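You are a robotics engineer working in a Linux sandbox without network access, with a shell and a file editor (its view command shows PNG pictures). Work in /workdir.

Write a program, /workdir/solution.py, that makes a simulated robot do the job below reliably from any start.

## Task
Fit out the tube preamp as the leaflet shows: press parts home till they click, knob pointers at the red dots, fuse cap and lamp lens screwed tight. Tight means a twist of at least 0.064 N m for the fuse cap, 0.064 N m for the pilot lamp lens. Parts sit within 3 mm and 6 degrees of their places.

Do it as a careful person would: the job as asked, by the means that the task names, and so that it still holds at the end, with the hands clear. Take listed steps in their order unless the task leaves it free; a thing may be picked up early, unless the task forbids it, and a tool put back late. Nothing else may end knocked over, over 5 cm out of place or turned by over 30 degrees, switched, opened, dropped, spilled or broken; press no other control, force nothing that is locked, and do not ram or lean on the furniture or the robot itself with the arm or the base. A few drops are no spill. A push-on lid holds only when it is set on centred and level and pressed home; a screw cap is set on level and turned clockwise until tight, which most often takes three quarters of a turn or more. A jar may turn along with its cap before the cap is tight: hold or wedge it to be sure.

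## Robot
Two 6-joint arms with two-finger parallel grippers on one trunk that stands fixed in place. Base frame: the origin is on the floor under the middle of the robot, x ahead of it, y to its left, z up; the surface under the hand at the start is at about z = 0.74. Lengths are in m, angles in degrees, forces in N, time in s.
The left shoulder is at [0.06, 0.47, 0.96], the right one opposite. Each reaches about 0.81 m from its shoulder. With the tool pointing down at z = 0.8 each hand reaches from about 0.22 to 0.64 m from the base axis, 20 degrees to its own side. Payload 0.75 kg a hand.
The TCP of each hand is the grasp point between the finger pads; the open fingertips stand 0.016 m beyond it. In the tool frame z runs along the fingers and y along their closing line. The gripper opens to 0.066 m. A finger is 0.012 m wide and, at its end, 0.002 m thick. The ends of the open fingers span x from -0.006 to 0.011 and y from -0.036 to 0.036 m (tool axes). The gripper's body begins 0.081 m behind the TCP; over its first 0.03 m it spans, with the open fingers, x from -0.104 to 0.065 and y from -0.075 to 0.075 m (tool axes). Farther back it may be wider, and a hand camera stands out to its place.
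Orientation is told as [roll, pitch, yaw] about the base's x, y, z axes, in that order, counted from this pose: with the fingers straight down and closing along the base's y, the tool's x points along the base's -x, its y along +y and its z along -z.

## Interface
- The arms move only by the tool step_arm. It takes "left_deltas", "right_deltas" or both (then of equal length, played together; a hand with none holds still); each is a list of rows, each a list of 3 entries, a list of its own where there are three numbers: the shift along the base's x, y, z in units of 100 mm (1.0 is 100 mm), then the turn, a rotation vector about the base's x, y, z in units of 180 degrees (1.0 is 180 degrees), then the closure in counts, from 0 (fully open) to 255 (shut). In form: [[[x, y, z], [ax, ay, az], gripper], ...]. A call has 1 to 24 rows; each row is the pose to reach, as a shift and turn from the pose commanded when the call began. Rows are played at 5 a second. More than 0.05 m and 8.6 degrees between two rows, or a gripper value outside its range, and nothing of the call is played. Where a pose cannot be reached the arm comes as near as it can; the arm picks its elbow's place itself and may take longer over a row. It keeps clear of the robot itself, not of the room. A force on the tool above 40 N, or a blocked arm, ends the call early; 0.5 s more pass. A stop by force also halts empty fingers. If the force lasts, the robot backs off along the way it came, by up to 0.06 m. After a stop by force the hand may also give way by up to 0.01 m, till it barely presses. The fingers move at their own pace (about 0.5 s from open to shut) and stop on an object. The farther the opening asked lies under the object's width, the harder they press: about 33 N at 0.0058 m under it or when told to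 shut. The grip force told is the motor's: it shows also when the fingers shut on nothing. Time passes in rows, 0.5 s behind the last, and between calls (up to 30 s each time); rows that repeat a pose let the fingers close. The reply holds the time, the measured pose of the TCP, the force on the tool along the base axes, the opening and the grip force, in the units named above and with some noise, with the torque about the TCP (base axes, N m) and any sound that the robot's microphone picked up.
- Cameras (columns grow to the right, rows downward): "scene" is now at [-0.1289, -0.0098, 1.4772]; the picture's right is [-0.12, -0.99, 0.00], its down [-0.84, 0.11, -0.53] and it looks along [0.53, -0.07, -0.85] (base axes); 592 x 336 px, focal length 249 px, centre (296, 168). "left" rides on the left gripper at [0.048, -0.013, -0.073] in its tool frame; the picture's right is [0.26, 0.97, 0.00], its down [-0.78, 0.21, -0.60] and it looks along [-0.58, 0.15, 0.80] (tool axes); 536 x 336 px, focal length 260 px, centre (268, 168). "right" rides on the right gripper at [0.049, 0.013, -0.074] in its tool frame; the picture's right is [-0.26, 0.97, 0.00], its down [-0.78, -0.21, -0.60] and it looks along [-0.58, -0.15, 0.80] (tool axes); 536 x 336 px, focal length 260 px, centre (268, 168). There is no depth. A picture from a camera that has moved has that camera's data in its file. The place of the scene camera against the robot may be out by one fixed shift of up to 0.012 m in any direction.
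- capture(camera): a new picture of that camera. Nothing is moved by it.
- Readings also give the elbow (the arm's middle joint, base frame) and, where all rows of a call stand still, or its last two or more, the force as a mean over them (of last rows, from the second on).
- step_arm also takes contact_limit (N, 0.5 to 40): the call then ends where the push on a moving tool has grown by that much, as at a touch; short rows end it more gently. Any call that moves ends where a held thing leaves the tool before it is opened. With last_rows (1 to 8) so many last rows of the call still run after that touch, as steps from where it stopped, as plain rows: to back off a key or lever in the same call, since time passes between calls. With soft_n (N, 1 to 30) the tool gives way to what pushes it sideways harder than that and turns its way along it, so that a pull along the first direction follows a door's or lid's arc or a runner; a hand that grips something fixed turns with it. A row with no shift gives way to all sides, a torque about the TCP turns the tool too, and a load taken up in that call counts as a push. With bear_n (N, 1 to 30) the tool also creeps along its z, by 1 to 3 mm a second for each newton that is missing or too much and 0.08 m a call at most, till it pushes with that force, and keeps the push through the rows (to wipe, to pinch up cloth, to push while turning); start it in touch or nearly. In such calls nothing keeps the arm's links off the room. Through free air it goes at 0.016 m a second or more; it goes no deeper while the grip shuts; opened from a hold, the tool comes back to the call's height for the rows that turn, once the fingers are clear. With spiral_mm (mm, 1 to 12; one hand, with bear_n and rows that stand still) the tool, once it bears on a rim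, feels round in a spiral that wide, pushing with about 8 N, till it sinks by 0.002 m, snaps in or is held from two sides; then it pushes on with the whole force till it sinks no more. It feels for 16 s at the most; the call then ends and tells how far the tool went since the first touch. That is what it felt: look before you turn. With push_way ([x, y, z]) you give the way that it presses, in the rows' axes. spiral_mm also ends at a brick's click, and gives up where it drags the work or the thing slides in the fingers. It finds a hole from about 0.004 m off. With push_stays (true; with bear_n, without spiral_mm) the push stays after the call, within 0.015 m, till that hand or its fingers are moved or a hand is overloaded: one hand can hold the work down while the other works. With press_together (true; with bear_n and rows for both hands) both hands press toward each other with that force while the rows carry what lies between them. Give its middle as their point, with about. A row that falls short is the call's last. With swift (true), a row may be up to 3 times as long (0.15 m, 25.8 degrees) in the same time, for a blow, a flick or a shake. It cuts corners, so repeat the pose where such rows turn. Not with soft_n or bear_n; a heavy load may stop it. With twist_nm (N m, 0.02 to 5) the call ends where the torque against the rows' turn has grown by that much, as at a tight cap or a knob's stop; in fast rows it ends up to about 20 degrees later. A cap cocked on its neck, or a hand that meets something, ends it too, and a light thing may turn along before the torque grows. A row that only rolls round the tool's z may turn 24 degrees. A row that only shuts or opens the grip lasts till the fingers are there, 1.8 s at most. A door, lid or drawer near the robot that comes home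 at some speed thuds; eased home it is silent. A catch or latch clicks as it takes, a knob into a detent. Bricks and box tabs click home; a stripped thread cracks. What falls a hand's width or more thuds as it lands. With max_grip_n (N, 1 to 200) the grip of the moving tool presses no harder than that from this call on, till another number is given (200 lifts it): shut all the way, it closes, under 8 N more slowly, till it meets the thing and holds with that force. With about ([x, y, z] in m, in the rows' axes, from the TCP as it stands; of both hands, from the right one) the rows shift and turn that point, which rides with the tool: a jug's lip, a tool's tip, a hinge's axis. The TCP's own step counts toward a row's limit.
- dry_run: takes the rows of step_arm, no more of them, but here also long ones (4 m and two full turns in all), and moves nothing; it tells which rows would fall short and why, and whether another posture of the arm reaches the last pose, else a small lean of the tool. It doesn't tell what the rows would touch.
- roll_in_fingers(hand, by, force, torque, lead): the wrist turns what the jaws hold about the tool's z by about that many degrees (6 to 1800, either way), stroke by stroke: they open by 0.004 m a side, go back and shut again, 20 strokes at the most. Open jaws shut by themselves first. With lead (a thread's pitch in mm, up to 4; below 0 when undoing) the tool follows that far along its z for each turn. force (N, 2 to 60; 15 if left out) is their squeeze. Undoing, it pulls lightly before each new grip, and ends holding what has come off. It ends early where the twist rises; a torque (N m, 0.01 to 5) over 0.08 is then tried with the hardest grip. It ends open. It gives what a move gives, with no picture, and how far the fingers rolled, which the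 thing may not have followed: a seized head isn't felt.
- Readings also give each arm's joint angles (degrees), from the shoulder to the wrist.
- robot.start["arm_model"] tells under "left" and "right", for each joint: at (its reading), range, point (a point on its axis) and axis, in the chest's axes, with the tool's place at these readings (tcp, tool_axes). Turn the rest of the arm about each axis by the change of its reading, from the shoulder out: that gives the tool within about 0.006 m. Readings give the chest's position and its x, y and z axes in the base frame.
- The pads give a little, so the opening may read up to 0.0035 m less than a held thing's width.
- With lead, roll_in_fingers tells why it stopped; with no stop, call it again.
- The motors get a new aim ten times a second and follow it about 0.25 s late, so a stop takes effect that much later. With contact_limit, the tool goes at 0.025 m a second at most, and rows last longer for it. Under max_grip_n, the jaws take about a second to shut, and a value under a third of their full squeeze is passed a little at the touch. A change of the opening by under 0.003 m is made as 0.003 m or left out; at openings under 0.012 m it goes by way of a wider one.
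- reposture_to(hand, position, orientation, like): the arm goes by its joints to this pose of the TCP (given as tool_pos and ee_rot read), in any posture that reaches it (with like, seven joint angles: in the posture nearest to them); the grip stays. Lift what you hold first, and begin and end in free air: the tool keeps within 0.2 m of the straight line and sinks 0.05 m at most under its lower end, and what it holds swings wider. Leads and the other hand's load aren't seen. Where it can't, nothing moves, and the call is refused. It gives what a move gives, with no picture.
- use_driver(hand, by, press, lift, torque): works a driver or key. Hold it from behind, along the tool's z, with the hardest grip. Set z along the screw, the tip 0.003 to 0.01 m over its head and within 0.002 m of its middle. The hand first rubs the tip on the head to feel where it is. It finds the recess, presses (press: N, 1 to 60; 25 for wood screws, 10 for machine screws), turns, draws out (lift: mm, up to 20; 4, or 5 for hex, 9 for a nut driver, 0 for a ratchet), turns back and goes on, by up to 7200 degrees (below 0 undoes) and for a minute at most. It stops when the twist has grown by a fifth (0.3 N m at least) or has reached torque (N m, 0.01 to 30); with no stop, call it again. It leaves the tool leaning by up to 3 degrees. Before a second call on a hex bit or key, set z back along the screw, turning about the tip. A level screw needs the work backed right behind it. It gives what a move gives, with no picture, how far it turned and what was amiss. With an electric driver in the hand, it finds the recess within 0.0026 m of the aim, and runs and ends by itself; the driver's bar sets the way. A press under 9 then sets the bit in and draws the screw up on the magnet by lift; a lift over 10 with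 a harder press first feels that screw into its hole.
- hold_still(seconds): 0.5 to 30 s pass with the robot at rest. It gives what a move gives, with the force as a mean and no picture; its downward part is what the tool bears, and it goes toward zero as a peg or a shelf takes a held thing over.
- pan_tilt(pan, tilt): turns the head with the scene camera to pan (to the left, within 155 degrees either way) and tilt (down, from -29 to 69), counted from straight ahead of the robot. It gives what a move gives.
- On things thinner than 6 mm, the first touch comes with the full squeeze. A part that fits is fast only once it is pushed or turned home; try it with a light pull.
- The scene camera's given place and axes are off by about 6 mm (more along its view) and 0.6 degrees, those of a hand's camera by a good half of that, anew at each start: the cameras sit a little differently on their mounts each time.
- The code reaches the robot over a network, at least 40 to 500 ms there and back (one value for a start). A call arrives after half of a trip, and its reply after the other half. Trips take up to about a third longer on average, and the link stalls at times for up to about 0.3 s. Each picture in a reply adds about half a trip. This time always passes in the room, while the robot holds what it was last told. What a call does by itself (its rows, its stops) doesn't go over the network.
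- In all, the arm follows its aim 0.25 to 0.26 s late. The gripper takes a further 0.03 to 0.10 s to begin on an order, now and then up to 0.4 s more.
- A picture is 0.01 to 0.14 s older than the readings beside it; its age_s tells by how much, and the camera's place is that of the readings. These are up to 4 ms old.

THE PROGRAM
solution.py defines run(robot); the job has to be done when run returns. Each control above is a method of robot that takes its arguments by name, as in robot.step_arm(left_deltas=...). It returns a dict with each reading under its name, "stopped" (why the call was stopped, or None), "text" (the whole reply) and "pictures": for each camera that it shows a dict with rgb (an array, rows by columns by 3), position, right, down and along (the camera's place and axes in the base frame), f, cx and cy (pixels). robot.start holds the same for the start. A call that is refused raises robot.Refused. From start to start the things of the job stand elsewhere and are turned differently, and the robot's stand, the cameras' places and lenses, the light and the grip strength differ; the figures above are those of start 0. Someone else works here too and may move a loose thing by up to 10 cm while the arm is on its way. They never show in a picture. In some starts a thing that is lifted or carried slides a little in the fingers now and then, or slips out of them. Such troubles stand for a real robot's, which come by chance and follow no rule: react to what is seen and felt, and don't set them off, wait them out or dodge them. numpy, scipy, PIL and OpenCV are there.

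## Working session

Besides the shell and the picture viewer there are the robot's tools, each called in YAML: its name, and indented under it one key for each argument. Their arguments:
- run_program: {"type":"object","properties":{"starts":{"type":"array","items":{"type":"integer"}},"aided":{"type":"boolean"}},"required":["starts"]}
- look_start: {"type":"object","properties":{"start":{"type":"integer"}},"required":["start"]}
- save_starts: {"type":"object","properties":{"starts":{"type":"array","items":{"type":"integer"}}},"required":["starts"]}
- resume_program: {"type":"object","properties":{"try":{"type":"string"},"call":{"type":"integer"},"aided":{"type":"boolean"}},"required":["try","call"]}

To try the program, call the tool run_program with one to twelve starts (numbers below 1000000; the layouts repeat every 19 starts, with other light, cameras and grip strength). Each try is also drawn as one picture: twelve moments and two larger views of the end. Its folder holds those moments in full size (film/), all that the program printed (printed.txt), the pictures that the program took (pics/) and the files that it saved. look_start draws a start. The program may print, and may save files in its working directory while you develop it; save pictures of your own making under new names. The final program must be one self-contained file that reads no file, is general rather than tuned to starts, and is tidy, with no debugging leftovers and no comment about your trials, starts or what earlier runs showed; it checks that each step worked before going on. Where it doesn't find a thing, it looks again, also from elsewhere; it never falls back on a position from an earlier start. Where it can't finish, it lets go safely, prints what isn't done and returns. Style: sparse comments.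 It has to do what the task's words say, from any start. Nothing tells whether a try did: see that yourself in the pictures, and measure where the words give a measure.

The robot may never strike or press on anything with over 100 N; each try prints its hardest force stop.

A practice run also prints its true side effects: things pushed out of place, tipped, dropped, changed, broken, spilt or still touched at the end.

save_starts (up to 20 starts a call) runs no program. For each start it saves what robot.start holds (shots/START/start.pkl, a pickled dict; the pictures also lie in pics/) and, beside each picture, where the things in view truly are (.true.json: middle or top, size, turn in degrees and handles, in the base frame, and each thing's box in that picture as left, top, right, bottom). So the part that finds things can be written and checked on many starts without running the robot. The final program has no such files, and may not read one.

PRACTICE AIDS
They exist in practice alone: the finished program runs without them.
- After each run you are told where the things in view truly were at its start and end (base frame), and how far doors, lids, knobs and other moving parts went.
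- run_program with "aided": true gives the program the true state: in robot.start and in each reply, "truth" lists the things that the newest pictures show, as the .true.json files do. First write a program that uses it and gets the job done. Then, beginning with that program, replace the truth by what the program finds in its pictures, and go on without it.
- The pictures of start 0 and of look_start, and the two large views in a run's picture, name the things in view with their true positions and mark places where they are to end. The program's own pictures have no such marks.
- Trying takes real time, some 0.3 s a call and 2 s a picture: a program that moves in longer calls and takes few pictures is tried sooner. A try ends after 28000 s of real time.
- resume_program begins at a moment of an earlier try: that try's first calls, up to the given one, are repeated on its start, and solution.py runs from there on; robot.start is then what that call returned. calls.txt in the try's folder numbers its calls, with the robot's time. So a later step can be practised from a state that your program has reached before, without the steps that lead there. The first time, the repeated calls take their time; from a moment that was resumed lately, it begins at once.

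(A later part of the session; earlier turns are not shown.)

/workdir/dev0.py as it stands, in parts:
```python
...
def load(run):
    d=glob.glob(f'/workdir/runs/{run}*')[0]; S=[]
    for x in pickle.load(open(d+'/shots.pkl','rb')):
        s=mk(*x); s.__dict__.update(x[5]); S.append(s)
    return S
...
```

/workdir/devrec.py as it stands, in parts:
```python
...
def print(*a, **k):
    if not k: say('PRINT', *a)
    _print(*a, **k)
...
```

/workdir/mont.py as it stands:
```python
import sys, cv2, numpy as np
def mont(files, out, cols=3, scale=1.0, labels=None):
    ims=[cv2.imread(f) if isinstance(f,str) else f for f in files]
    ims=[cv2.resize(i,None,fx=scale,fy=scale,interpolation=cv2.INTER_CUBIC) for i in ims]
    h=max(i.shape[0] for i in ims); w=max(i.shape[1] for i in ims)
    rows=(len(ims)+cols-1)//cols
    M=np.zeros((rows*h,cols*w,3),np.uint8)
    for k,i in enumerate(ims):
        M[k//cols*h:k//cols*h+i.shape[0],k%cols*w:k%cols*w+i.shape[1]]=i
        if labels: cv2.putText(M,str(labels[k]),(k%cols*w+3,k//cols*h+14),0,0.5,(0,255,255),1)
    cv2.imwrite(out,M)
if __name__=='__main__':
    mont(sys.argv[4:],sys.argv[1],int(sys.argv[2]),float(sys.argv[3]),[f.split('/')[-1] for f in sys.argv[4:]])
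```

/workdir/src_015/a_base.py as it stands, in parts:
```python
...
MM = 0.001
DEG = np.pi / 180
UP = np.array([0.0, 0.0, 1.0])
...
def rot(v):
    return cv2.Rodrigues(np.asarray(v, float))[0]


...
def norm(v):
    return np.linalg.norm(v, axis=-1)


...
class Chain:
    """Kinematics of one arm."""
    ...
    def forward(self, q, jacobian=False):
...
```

View /workdir/v/a.png

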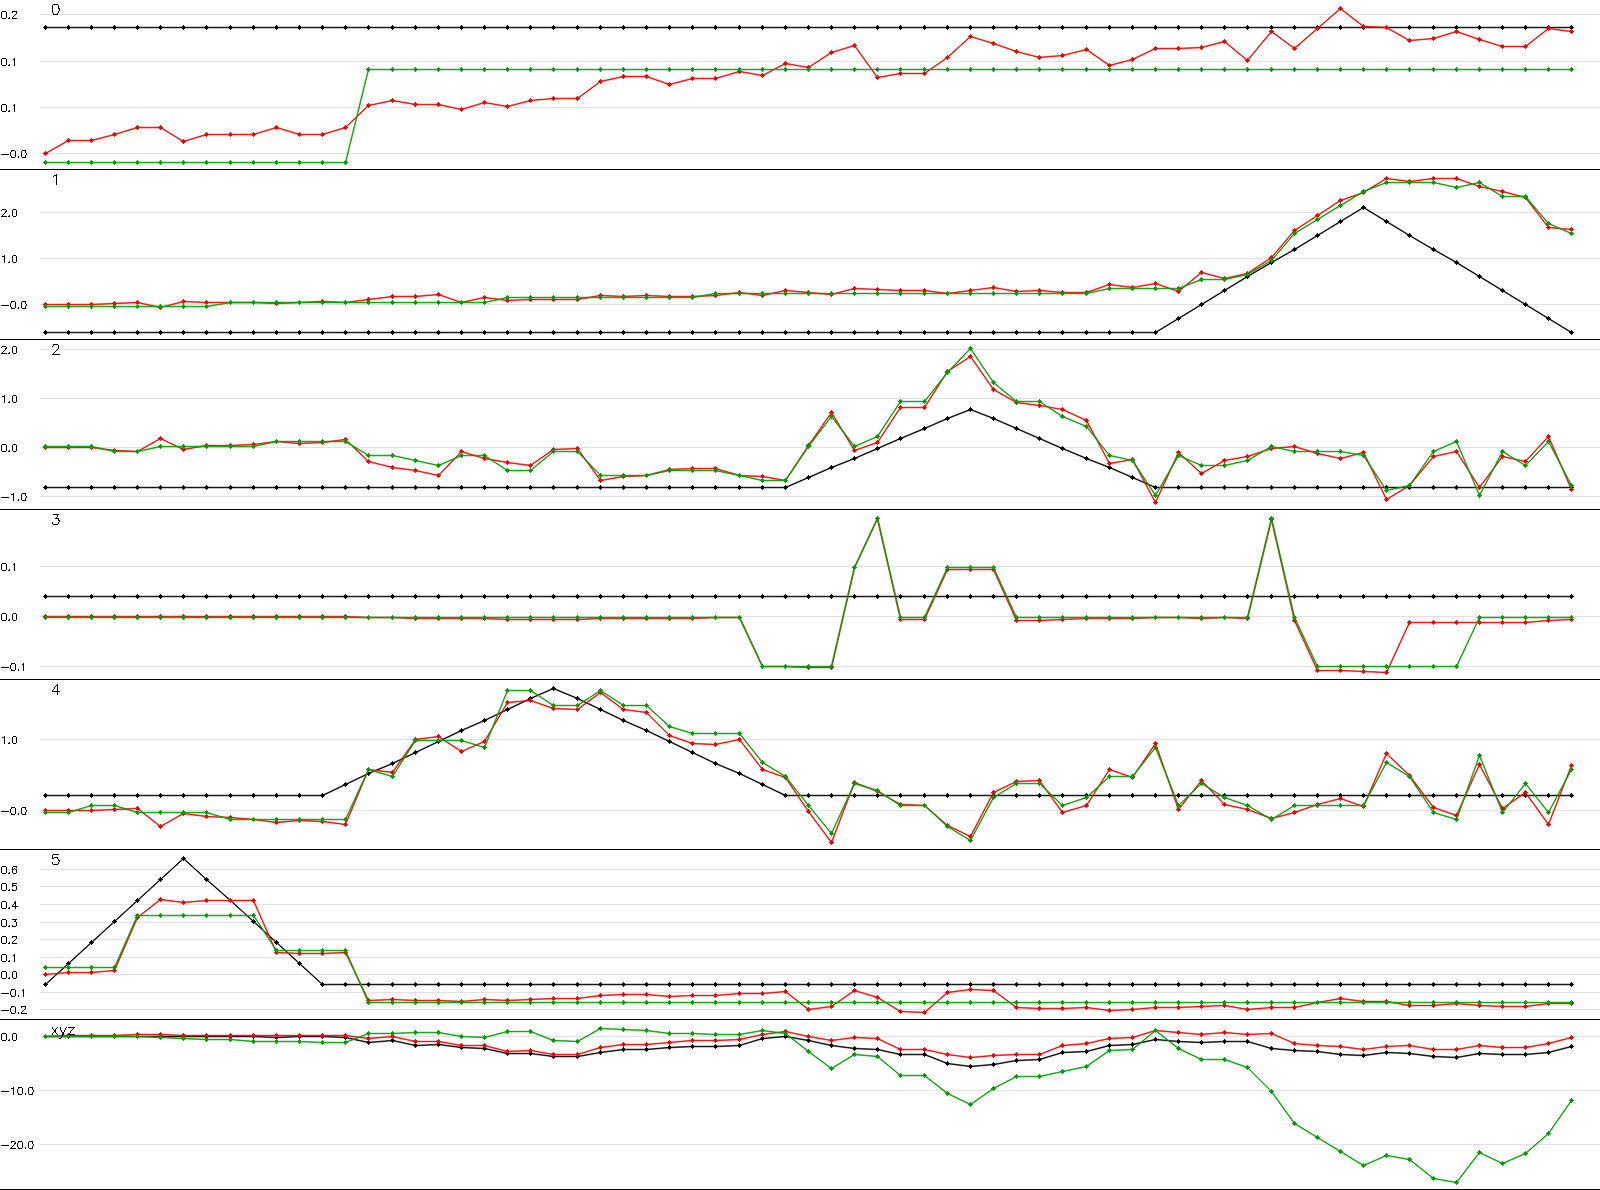

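```bash
cd /workdir && cat > t3.py <<'F'
from dev0 import *
def get(runs):
    X=[]
    for r in runs:
        n=int(r.split('start')[1]); st=pickle.load(open(f'shots/{n}/start.pkl','rb')); ch={s:Chain(st,s) for s in ('left','right')}
        for e in pickle.load(open(f'runs/{r}/log.pkl','rb')):
            c=ch[e['side']]; T,J=c.forward(e['q'],True); h=np.arctan2(*(T[:2,3]-c.points[0][:2])[::-1]); lever=T[:3,2]*.035
            e['J']=rot(-UP*h)@(J[:3]+np.cross(J[3:].T,lever).T); e['d']=e['aims'][-1]-e['q']; e['n']=n; e['reach']=norm((T[:3,3]-c.points[0])[:2]); X.append(e)
    return X
def ev(name,E):
    d=np.array([e['d'] for e in E]); g=np.array([e['drag'] for e in E]); res=d.copy(); o=[]
    for j in range(6):
        A=np.c_[np.ones(len(d)),g[:,j]]; k=np.linalg.lstsq(A,d[:,j],rcond=None)[0]; res[:,j]-=A@k; o.append('%.2f%+.2f'%tuple(k/DEG))
    er=np.array([e['J']@r for e,r in zip(E,res)])/MM; far=np.array([e['q'][2]<55*DEG for e in E])
    print(name,len(E),o,'sd',er.std(0),'far',er[far].std(0),'near',er[~far].std(0),'max',abs(er).max(0))
    key=[(e['n'],e['side']) for e in E]; print('   by arm',[er[[k==u for k in key]].mean(0).round(1) for u in sorted(set(key))])
    return E,er
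X=get(['016_start15','016_start16'])
for t in ('travel','sink1','sink2','plunge'): ev(t,[e for e in X if e['tag'][1:]==t])
E,er=ev('all',[e for e in X if e['tag'][1:] in('sink1','sink2','plunge')])
a=er.reshape(-1,3,3); print('corr s1-s2',[np.corrcoef(a[:,0,k],a[:,1,k])[0,1].round(2) for k in range(3)],'s2-pl',[np.corrcoef(a[:,1,k],a[:,2,k])[0,1].round(2) for k in range(3)])
Y=get(['015_start11','015_start14','015_start16'])
ev('old',[e for e in Y if e['tag'].split(':')[1] in('at','hover') and e['drag'][1]>0 and (e['q']-e['q0'])[1]>.3*DEG])
F
python3 t3.py
```

```text
travel 38 ['0.01+0.16', '-1.31+0.72', '-0.24+0.32', '-0.04+0.07', '-0.14+0.13', '0.02+0.10'] sd [0.88 0.81 1.95] far [0.89 0.91 2.36] near [0.86 0.74 1.62] max [1.8  1.96 7.37]
   by arm [array([-0.2, -0.4, -0.4]), array([-0.1,  0.2,  0.5]), array([ 0.5,  0.2, -0.2]), array([ 0.4, -0.2,  0.9])]
sink1 38 ['-0.02+0.12', '-0.15-0.15', '-0.50+0.00', '0.03+0.03', '0.03-0.03', '-0.03+0.06'] sd [1.22 0.67 2.07] far [0.96 0.7  2.66] near [1.2  0.65 1.22] max [3.   1.53 9.12]
   by arm [array([-0.2,  0. ,  0. ]), array([-0. ,  0. , -0.4]), array([-0.2, -0.1, -0.1]), array([-0.2,  0. ,  0.7])]
sink2 38 ['-0.02+0.14', '-1.59+1.19', '-0.43+0.00', '0.02+0.09', '-0.09+0.09', '-0.04+0.16'] sd [1.27 0.62 1.9 ] far [1.19 0.6  2.12] near [1.13 0.63 1.33] max [2.87 1.39 4.7 ]
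   by arm [array([-0.2,  0.1,  0.1]), array([0.4, 0.3, 0.7]), array([-0.3,  0. , -0.7]), array([0. , 0.1, 0.4])]
plunge 38 ['-0.01+0.11', '-0.15-0.15', '-0.50+0.00', '0.04+0.08', '-0.00+0.00', '-0.02+0.06'] sd [0.93 0.53 1.74] far [0.75 0.43 1.76] near [0.9  0.58 1.18] max [2.08 1.79 4.56]
   by arm [array([-0.1,  0.2, -0.1]), array([0.2, 0.5, 0.5]), array([-0.5, -0.1, -0.4]), array([ 0.1, -0. ,  0.8])]
all 114 ['-0.02+0.13', '-1.56+1.23', '-0.48+0.00', '0.03+0.07', '-0.02+0.02', '-0.03+0.09'] sd [1.22 0.63 1.96] far [1.1  0.62 2.3 ] near [1.15 0.63 1.28] max [3.35 1.6  8.75]
   by arm [array([-0.2,  0.1,  0. ]), array([0.2, 0.3, 0.3]), array([-0.3, -0.1, -0.4]), array([-0.1,  0. ,  0.6])]
corr s1-s2 [np.float64(0.2), np.float64(0.62), np.float64(-0.18)] s2-pl [np.float64(0.36), np.float64(0.43), np.float64(0.2)]
old 91 ['0.01+0.13', '-0.24-0.24', '-0.34+0.36', '0.00+0.17', '-0.09+0.22', '0.07+0.20'] sd [1.2  0.85 1.95] far [1.27 0.8  2.35] near [1.02 0.85 1.36] max [3.26 1.92 7.73]
   by arm [array([ 0.1, -0.1,  0.1]), array([ 0.2, -0.3,  0.9]), array([-0.2, -0.1,  0.2]), array([-0.1,  0. , -0.6]), array([ 0.4, -0. ,  0.8])]
```

```bash
cd /workdir && wc -l src/*.py && cat src/a_base.py src/d_arm.py
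```

```text
  142 src/a_base.py
  186 src/b_see.py
  270 src/c_fit.py
  310 src/d_arm.py
   62 src/e_cell.py
  120 src/f_plan.py
  406 src/g_job.py
 1496 total
"""Fits out the tube preamp with two arms, guided by the hand cameras."""
from functools import cache
from itertools import combinations, count, permutations

import cv2
import numpy as np
from scipy.spatial.transform import Rotation

MM = 0.001
DEG = np.pi / 180
UP = np.array([0.0, 0.0, 1.0])
TOOL_DOWN = np.diag([-1.0, 1.0, -1.0])


class Trouble(Exception):
    """The job cannot go on."""


class Mishap(Trouble):
    """A step went wrong and can be tried again."""


# ---------------------------------------------------------------- geometry

def pose(R=None, p=(0, 0, 0)):
    T = np.eye(4)
    if R is not None:
        T[:3, :3] = R
    T[:3, 3] = p
    return T


def inv(T):
    return pose(T[:3, :3].T, -T[:3, :3].T @ T[:3, 3])


def rot(v):
    return cv2.Rodrigues(np.asarray(v, float))[0]


def rotvec(R):
    return Rotation.from_matrix(R[:3, :3]).as_rotvec()


def screw(v):
    return pose(rot(v[3:6]), v[:3])


def screws(V):
    T = np.tile(np.eye(4), (len(V), 1, 1))
    T[:, :3, :3], T[:, :3, 3] = Rotation.from_rotvec(V[:, 3:]).as_matrix(), V[:, :3]
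    return T


def unscrew(T):
    return np.r_[T[:3, 3], rotvec(T)]


def apply(T, X):
    return np.asarray(X) @ T[:3, :3].T + T[:3, 3]


def norm(v):
    return np.linalg.norm(v, axis=-1)


def unit(v):
    return v / np.maximum(norm(v), 1e-12)[..., None]


def raised(T, dz):
    return pose(T[:3, :3], T[:3, 3] + UP * dz)


def leaning(heading, tilt, roll=0.0):
    """Tool axes with the fingers leaning from straight down toward a heading (degrees)."""
    return Rotation.from_euler('ZYZ', [heading, -tilt, roll], degrees=True).as_matrix() @ TOOL_DOWN


def blend(A, B, t):
    return pose(rot(t * rotvec(B @ inv(A))) @ A[:3, :3], A[:3, 3] + t * (B[:3, 3] - A[:3, 3]))


def turn_between(a, b):
    axis = np.cross(a, b)
    return rot(unit(axis) * np.arctan2(norm(axis), a @ b))


def adjust(misfit, doubt, x=None, soft=1.0, rounds=8):
    """Robust least squares for x, which is expected within doubt of zero. Gives x and its information."""
    doubt = np.asarray(doubt, float)
    u = np.zeros(len(doubt)) if x is None else x / doubt
    for _ in range(rounds):
        error = misfit(u * doubt)
        J = np.array([misfit((u + step) * doubt) - error for step in 1e-4 * np.eye(len(u))]).T / 1e-4
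        weighted = J.T / (1 + (error / soft) ** 2)
        information = weighted @ J + np.eye(len(u))
        step = np.linalg.solve(information, -weighted @ error - u)
        u = u + step
        if step @ information @ step < 0.01:
            break
    return u * doubt, information / np.outer(doubt, doubt)


class Chain:
    """Kinematics of one arm."""
    JOINTS = [0, 1, 3, 4, 5, 6]

    def __init__(self, start, side):
        model = start['arm_model'][side]
        chest = pose(np.array(start['chest axes']).T, start['chest position'])
        self.zero = np.radians(model['at'])[self.JOINTS]
        self.limits = np.radians(model['range'])[self.JOINTS] + [DEG, -DEG]
        self.limits[2, 0] = 20 * DEG
        self.points = apply(chest, np.array(model['point'])[self.JOINTS])
        self.axes = unit(np.array(model['axis'])[self.JOINTS] @ chest[:3, :3].T)
        axes = Rotation.from_matrix(np.array(model['tool_axes']).T).as_matrix()
        self.tool = chest @ pose(axes, model['tcp'])

    def forward(self, q, jacobian=False):
        T, points, axes = np.eye(4), [], []
        for point, axis, angle in zip(self.points, self.axes, q - self.zero):
            points.append(T[:3, :3] @ point + T[:3, 3])
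            axes.append(T[:3, :3] @ axis)
            R = rot(axis * angle)
            T = T @ pose(R, point - R @ point)
        T = T @ self.tool
        if not jacobian:
            return T
        return T, np.vstack([np.cross(axes, T[:3, 3] - np.array(points)).T, np.array(axes).T])

    def inverse(self, goal, q, limited=True):
        for _ in range(40):
            T, J = self.forward(q, True)
            error = np.r_[goal[:3, 3] - T[:3, 3], rotvec(goal @ inv(T))]
            if np.abs(error).max() < 2e-6:
                return q
            step = np.linalg.solve(J.T @ J + 1e-6 * np.eye(6), J.T @ error)
            q = q + step * min(1.0, 0.35 / np.abs(step).max())
            if limited:
                q = np.clip(q, *self.limits.T)
        return None


# ---------------------------------------------------------------- arms

OPEN = 0.066
SHOULDER, ELBOW = 1, 2
PLAY = np.radians([0.12, 0.8, 0.38, 0.14, 0.22, 0.15])     # half the friction band of each joint
SAG = np.radians([0, -1.17, -0.48, 0, -0.08, 0])           # the middle of that band
SAG_RANGE = np.radians([0.15, 0.35, 0.45, 0.35, 0.35, 0.35])
STIFFNESS = np.array([135.0, 230.0, 230.0, 30.0, 80.0, 16.0])
# Three cross-sections of a finger from its pad's middle line, a little on the large side.
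FINGER = MM * np.array([[(6.5, 0, 17.5), (6.5, 3, 17.5), (-6.5, 3, 17.5), (-6.5, 0, 17.5)],
                        [(14, 0, -20), (15, 19, -20), (-15, 19, -20), (-14, 0, -20)],
                        [(21, 0, -42), (28, 42, -42), (-26, 35, -50), (-22, 0, -50)]])
FINGER_EDGES = MM * np.array([((-3, 0, 16.5), (3, 0, 16.5)), ((-20.4, 3.9, -30), (-5.55, 0, 14)),
                              ((5.5, 2.15, 14), (10.85, 11.1, -10))])
# Gripper body, camera and motor as boxes in the tool frame.
BODY = MM * np.array([((-32, -78, -110), (32, 78, -58)), ((32, -35, -95), (70, 35, -60)),
                      ((-104, -25, -145), (-32, 25, -95))])
PAD = MM * np.array([0, 0, 8])


def hand_points(opening):
    """Points on the outside of the hand, in the tool frame."""
    loops = np.concatenate([np.linspace(a, b, 6) for a, b in zip(FINGER, FINGER[1:])])
    finger = np.concatenate([loops + t * (np.roll(loops, 1, 1) - loops) for t in (0, 0.33, 0.67)]).reshape(-1, 3)
    points = [(finger + [0, opening / 2, 0]) * [1, side, 1] for side in (-1, 1)]
    for low, high in BODY:
        box = np.stack(np.meshgrid(*[np.linspace(a, b, int((b - a) / 0.014) + 2) for a, b in zip(low, high)]), -1)
        points += [face.reshape(-1, 3) for face in (box[0], box[-1], box[:, 0], box[:, -1], box[:, :, -1])]
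    return np.concatenate(points)


class Arm:
    """One arm. Poses are in the chassis frame, and the joints' friction is led by the command."""

    def __init__(self, robot, side, chassis):
        self.robot, self.side, self.chassis = robot, side, chassis
        self.sign = 1 if side == 'left' else -1
        self.chain = Chain(robot.start, side)
        self.offsets, self.drag = np.zeros(6), np.zeros(6)
        self.trim = SAG
        self.opening, self.fixes, self.heard, self.astray = OPEN, [], '', False
        self.note(robot.start)
        self.aim = self.q
        self.told_mount = inv(self.chain.forward(self.q)) @ camera_pose(robot.start['pictures'][side])
        self.mount = self.given_mount = self.told_mount
        self.jaw, self.looks = np.eye(4), 1

    def note(self, reply):
        def reading(name):
            return np.array(reply[f'{self.side}_{name}'])

        axes = Rotation.from_euler('xyz', reading('ee_rot'), degrees=True).as_matrix() @ TOOL_DOWN
        joints = np.radians(reading('joint angles'))[Chain.JOINTS]
        finer = self.chain.inverse(pose(axes, reading('tool_pos')), joints, limited=False)
        self.q = joints if finer is None else finer
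        self.width, self.force = float(reading('width')), reading('contact_force')
        self.torque, self.stopped = reading('torque'), reply.get('stopped')
        self.heard += str(reply.get('heard', ''))

    def at(self, q):
        return inv(self.chassis) @ self.chain.forward(q + self.offsets) @ self.jaw

    @property
    def tool(self):
        return self.at(self.q)

    def heading(self, point):
        """Direction from the shoulder to a point, in degrees."""
        way = point[:2] - apply(inv(self.chassis), self.chain.points[0])[:2]
        return np.arctan2(way[1], way[0]) / DEG

    def distance(self, point):
        return norm(apply(self.chassis, point) - self.chain.points[0])

    def solve(self, goal, near=None):
        if near is None:
            heading = self.heading(goal[:3, 3])
            twist = rotvec(leaning(heading, 0).T @ goal[:3, :3])[2] / DEG
            near = np.radians([-self.sign * heading, 20, 80, 0, 60, -self.sign * twist])
        q = self.chain.inverse(self.chassis @ goal @ inv(self.jaw), near + self.offsets)
        return None if q is None else q - self.offsets

    def reaches(self, goal, spare=8):
        q = self.solve(goal)
        return q is not None and q[2] > self.chain.limits[2, 0] + spare * DEG

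    def send(self, aims, then=None, **options):
        """Plays joint aims as rows. With then, three more rows bring the fingers to that opening."""
        steps = [(aim, self.opening) for aim in aims]
        if then is not None:
            self.opening = min(then, OPEN)
            steps += [(aims[-1] if aims else self.aim, self.opening)] * 3
        for first in range(0, len(steps), 24):
            origin, rows = self.chain.forward(self.aim), []
            for aim, opening in steps[first:first + 24]:
                T = self.chain.forward(aim)
                rows.append([((T - origin)[:3, 3] * 10).tolist(), (rotvec(T @ inv(origin)) / np.pi).tolist(),
                             round(255 * (1 - opening / OPEN))])
            self.note(self.robot.step_arm(**{self.side + '_deltas': rows}, **options))
            self.aim = self.q if self.stopped else aim
            self.astray |= bool(self.stopped) or 'bear_n' in options
            if self.stopped:
                return False
        return True

    def bridge(self, aims):
        """The aims, with as many between them as the limits on a row ask for."""
        rows = [self.aim]
        for aim in aims:
            for parts in count(1):
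                between = np.linspace(rows[-1], aim, parts + 1)
                poses = [self.chain.forward(q) for q in between]
                if all(norm((B - A)[:3, 3]) < 0.047 and norm(rotvec(B @ inv(A))) < 8.1 * DEG
                       for A, B in zip(poses, poses[1:])):
                    break
            rows += list(between[1:])
        return rows[1:]

    def follow(self, path, free=True, still=(), **options):
        """Goes through the joint readings of the path. Joints that are to be still rest within their friction."""
        moving = ~np.isin(np.arange(6), still)
        aims, q, turned_at, rest = [], self.q, self.q, self.aim - 0.6 * PLAY * self.drag
        for target in path:
            drag = moving * np.where(np.abs(target - q) > 0.02 * DEG, np.sign(target - q), self.drag)
            turned_at, self.drag, q = np.where(drag == self.drag, turned_at, q), drag, target
            aims.append(np.where(moving, target + self.trim + PLAY * self.drag, rest))
        done = self.send(self.bridge(aims), **options)
        if done and free:
            short = q - self.q
            telling = ((self.q - turned_at) * self.drag > 0.1 * DEG) | (short * self.drag > 0)
            self.trim = SAG + np.clip(self.trim - SAG + 0.6 * short * telling, -SAG_RANGE, SAG_RANGE)
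        return done

    def must_solve(self, goal, near=None):
        q = self.solve(goal, near)
        if q is None:
            raise Mishap(f'a place is out of reach for the {self.side} arm')
        return q

    def straight(self, q, goal, stride):
        """Path along a line that slows down at its end."""
        start, path = self.at(q), []
        length = max(norm((goal - start)[:3, 3]), 0.12 * norm(rotvec(goal @ inv(start))))
        steps = list(np.linspace(0, 1, int(length / stride) + 2)[1:-1])
        if min(length, stride) > 5 * MM:
            steps.append(1 - 0.25 / (len(steps) + 1))
        for t in steps:
            between = self.solve(blend(start, goal, t), q)
            if between is not None:
                q = between
                path.append(q)
        return path + [self.must_solve(goal, q)]

    def curve(self, q, goal):
        """Quick path by the joints that slows down at its end."""
        target = self.must_solve(goal)
        rows = max(norm((goal - self.at(q))[:3, 3]) / 0.035, np.abs(target - q).max() / (7 * DEG))
        path = list(np.linspace(q, target, int(rows) + 2))
        return path[1:-1] + [target + (path[-2] - target) * t for t in (0.4, 0.1, 0.0)]

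    def line(self, goal, stride=15 * MM, free=True, **options):
        return self.follow(self.straight(self.q, goal, stride), free, **options)

    def swing(self, goal):
        return self.follow(self.curve(self.q, goal))

    def lifted(self, T, height):
        """The pose raised to a height, and drawn toward the shoulder as far as the reach asks for."""
        T = raised(T, max(0.0, height - T[2, 3]))
        for _ in range(30):
            if self.reaches(T, 1):
                break
            T = pose(None, -4 * MM * leaning(self.heading(T[:3, 3]), 90)[:, 2]) @ T
        return T

    def rise(self, by):
        """Straight up into free air, where the commanded pose is made known again if a push has changed it."""
        goal = self.lifted(self.tool, self.tool[2, 3] + by)
        for _ in range(4):
            self.line(goal, 7 * MM, free=not self.astray)
            if not self.astray:
                return
            self.aim = self.q + self.trim + PLAY * self.drag
            if self.tool[2, 3] > goal[2, 3] - 8 * MM:
                break
        self.reset(self.lifted(goal, max(goal[2, 3], self.tool[2, 3]) + 5 * MM))

    def steer(self, q, goal, point, still):
        """Joint readings near q that put a point of the tool where the goal has it, with some joints left still."""
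        scatter = MM * np.array([0.1, 0.1, 30 if SHOULDER in still else 0.1])

        def misfit(v):
            T = self.at(q + v)
            return np.r_[(apply(T, point) - apply(goal, point)) / scatter, rotvec(T @ inv(goal)) / (0.4 * DEG)]

        return q + adjust(misfit, np.where(np.isin(np.arange(6), still), 1e-5, 1), soft=1e9)[0]

    def above(self, goal, point, height):
        """The pose from which the hand can sink onto the goal with a still elbow."""
        return self.at(self.steer(self.must_solve(goal), raised(goal, height), point, [ELBOW]))

    def sink(self, goal, point, free=True):
        """Brings a point of the tool down to its place. The elbow stays still, for it moves in jerks."""
        gap = (apply(self.tool, point) - apply(goal, point))[2]
        heights = [gap * t for t in np.linspace(1, 0, int(abs(gap) / ((7 if free else 3) * MM)) + 2)[1:]]
        return self.follow([self.steer(self.q, raised(goal, height), point, [ELBOW]) for height in heights], free, [ELBOW])

    def centre(self, goal, point, tolerance):
        """Brings a point of the tool over its place by the light joints alone."""
        for _ in range(4):
            if norm((apply(self.tool, point) - apply(goal, point))[:2]) < tolerance:
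                break
            self.follow([self.steer(self.q, goal, point, [SHOULDER, ELBOW])], True, [SHOULDER, ELBOW])

    def reset(self, goal):
        """Joint move of the robot's own, which also makes the commanded pose known."""
        target = self.must_solve(goal)
        self.drag, self.astray = np.sign(target - self.q), False
        self.aim = target + self.trim + PLAY * self.drag
        T = self.chain.forward(self.aim)
        angles = Rotation.from_matrix(T[:3, :3] @ TOOL_DOWN).as_euler('xyz', degrees=True)
        self.note(self.robot.reposture_to(hand=self.side, position=T[:3, 3].tolist(), orientation=angles.tolist(),
                                          like=np.degrees(np.insert(self.aim, 2, 0)).tolist()))

    def let_go(self, opening):
        """Takes the push off, then opens the fingers."""
        self.drag = np.zeros(6)
        self.send(self.bridge(list(np.linspace(self.aim, self.q + self.trim, 4)[1:])), opening)

    def bear(self, force):
        """Feels for the hole under the held part and pushes it in."""
        self.send([self.aim] * 2, bear_n=force, push_way=[0, 0, -1], spiral_mm=4)

    def push(self, force, point):
        """Presses straight down at a point, by as much as the soft joints yield to that force."""
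        T, J = self.chain.forward(self.q + self.offsets, True)
        lever = apply(self.chassis, point) - T[:3, 3]
        lean = J.T @ np.r_[-force * UP, np.cross(lever, -force * UP)] / STIFFNESS
        aim = self.q + self.trim + lean + PLAY * np.sign(lean) * [0, 1, 1, 0, 1, 0]
        return self.send(self.bridge(list(np.linspace(self.aim, aim, 4)[1:]) + [aim]))

    def look(self):
        reply = self.robot.capture(camera=self.side)
        self.heard += str(reply.get('heard', ''))
        REC['truth'] = reply.get('truth'); reply.get('heard') and say('   >> capture heard', reply['heard'])  #dev
        picture, self.looks = reply['pictures'][self.side], self.looks + 1
        told = camera_pose(picture)
        self.told_mount = blend(self.told_mount, inv(self.chain.forward(self.q)) @ told, 1 / self.looks)
        finer = self.chain.inverse(told @ inv(self.told_mount), self.q, limited=False)
        self.q = self.q if finer is None else finer
        shot = Shot(picture, self.tool @ self.mount)
        for side in (-1, 1) if self.width > 15 * MM else ():
            corners = (FINGER.reshape(-1, 3) + [0, self.width / 2, 0]) * [1, side, 1]
            outline = cv2.convexHull(np.int32(shot.project(corners, self.mount)))
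            cv2.fillConvexPoly(shot.free, outline, 0.0)
        return shot

    def find_fingers(self, shots):
        """Moves the tool frame to the middle of the fingertips, as the camera shows them."""
        shot = shots[0]
        shot.rgb, shot.blurs, shot.camera = np.max([s.rgb for s in shots], 0), {}, self.mount
        shot.free = np.ones_like(shot.free)
        t = (np.arange(16).reshape(4, 4, 1) + 0.5) / 16
        runs = [((a + t * (b - a) + [0, OPEN / 2, 0]) * [1, side, 1], (0 * t + b - a) * [side, 1, side])
                for side in (-1, 1) for a, b in FINGER_EDGES]
        points, tangents = map(np.concatenate, zip(*runs))

        def drawn(shift):
            uv = shot.project(points + shift)
            return uv, unit(shot.project(points + shift + 0.01 * tangents) - uv)[..., ::-1] * [1, -1]

        usual = np.array([2.6 * MM, 0, 0])
        shifts = usual + MM * np.mgrid[-6:6.1:1.5, -6:6.1:1.5, -9:9.1:1.5].reshape(3, -1).T
        uv, normal = drawn(shifts[:, None, None])
        light = np.log(shot.blurred(1.5).max(2) + 20)
        contrast = (shot.sample(uv + 3 * normal, light) - shot.sample(uv - 3 * normal, light)).mean(2)
        shift = shifts[np.abs(np.tanh(contrast).mean(1)).argmax()]
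        for reach in (5, 3, 2):
            uv, normal = drawn(shift)
            offset, _ = nearest_edges(shot, uv, normal, reach)
            shift = usual + adjust(lambda v: (((drawn(usual + v)[0] - uv) * normal).sum(2).mean(1) - offset) / 0.5,
                                   [3 * MM] * 3, shift - usual)[0]
        self.jaw = pose(None, shift)
        self.mount, self.given_mount = inv(self.jaw) @ self.mount, inv(self.jaw) @ self.given_mount

    def keep_fix(self, camera, information):
        """Stores where the marks show the camera to be at the present joint readings."""
        scatter = np.linalg.inv(information) + np.diag(np.repeat([0.3 * MM, 0.1 * DEG], 3) ** 2)
        self.fixes.append((self.q, camera, np.linalg.cholesky(np.linalg.inv(scatter)).T))


def calibrate(arms, rough):
    """Fits the joint offsets, the camera mounts and the chassis pose to all camera fixes."""
    prior = np.r_[[0.015, 0.015, 0.004, 0.05], ([0.06] * 6 + [0.004] * 3 + [0.008] * 3) * len(arms)]

    def adopt(v):
        chassis = pose(rot(UP * v[3]) @ rough[:3, :3], rough[:3, 3] + v[:3])
        for arm, own in zip(arms, v[4:].reshape(-1, 12)):
            arm.chassis, arm.offsets, arm.mount = chassis, own[:6], arm.given_mount @ screw(own[6:])

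    def misfit(v):
        adopt(v)
        return np.concatenate([weight @ unscrew(inv(camera) @ arm.at(q) @ arm.mount)
                               for arm in arms for q, camera, weight in arm.fixes])

    v, _ = adjust(misfit, prior, soft=1000, rounds=3)
    v, _ = adjust(misfit, prior, v, soft=4)
    return np.sqrt(np.mean(misfit(v) ** 2))
```

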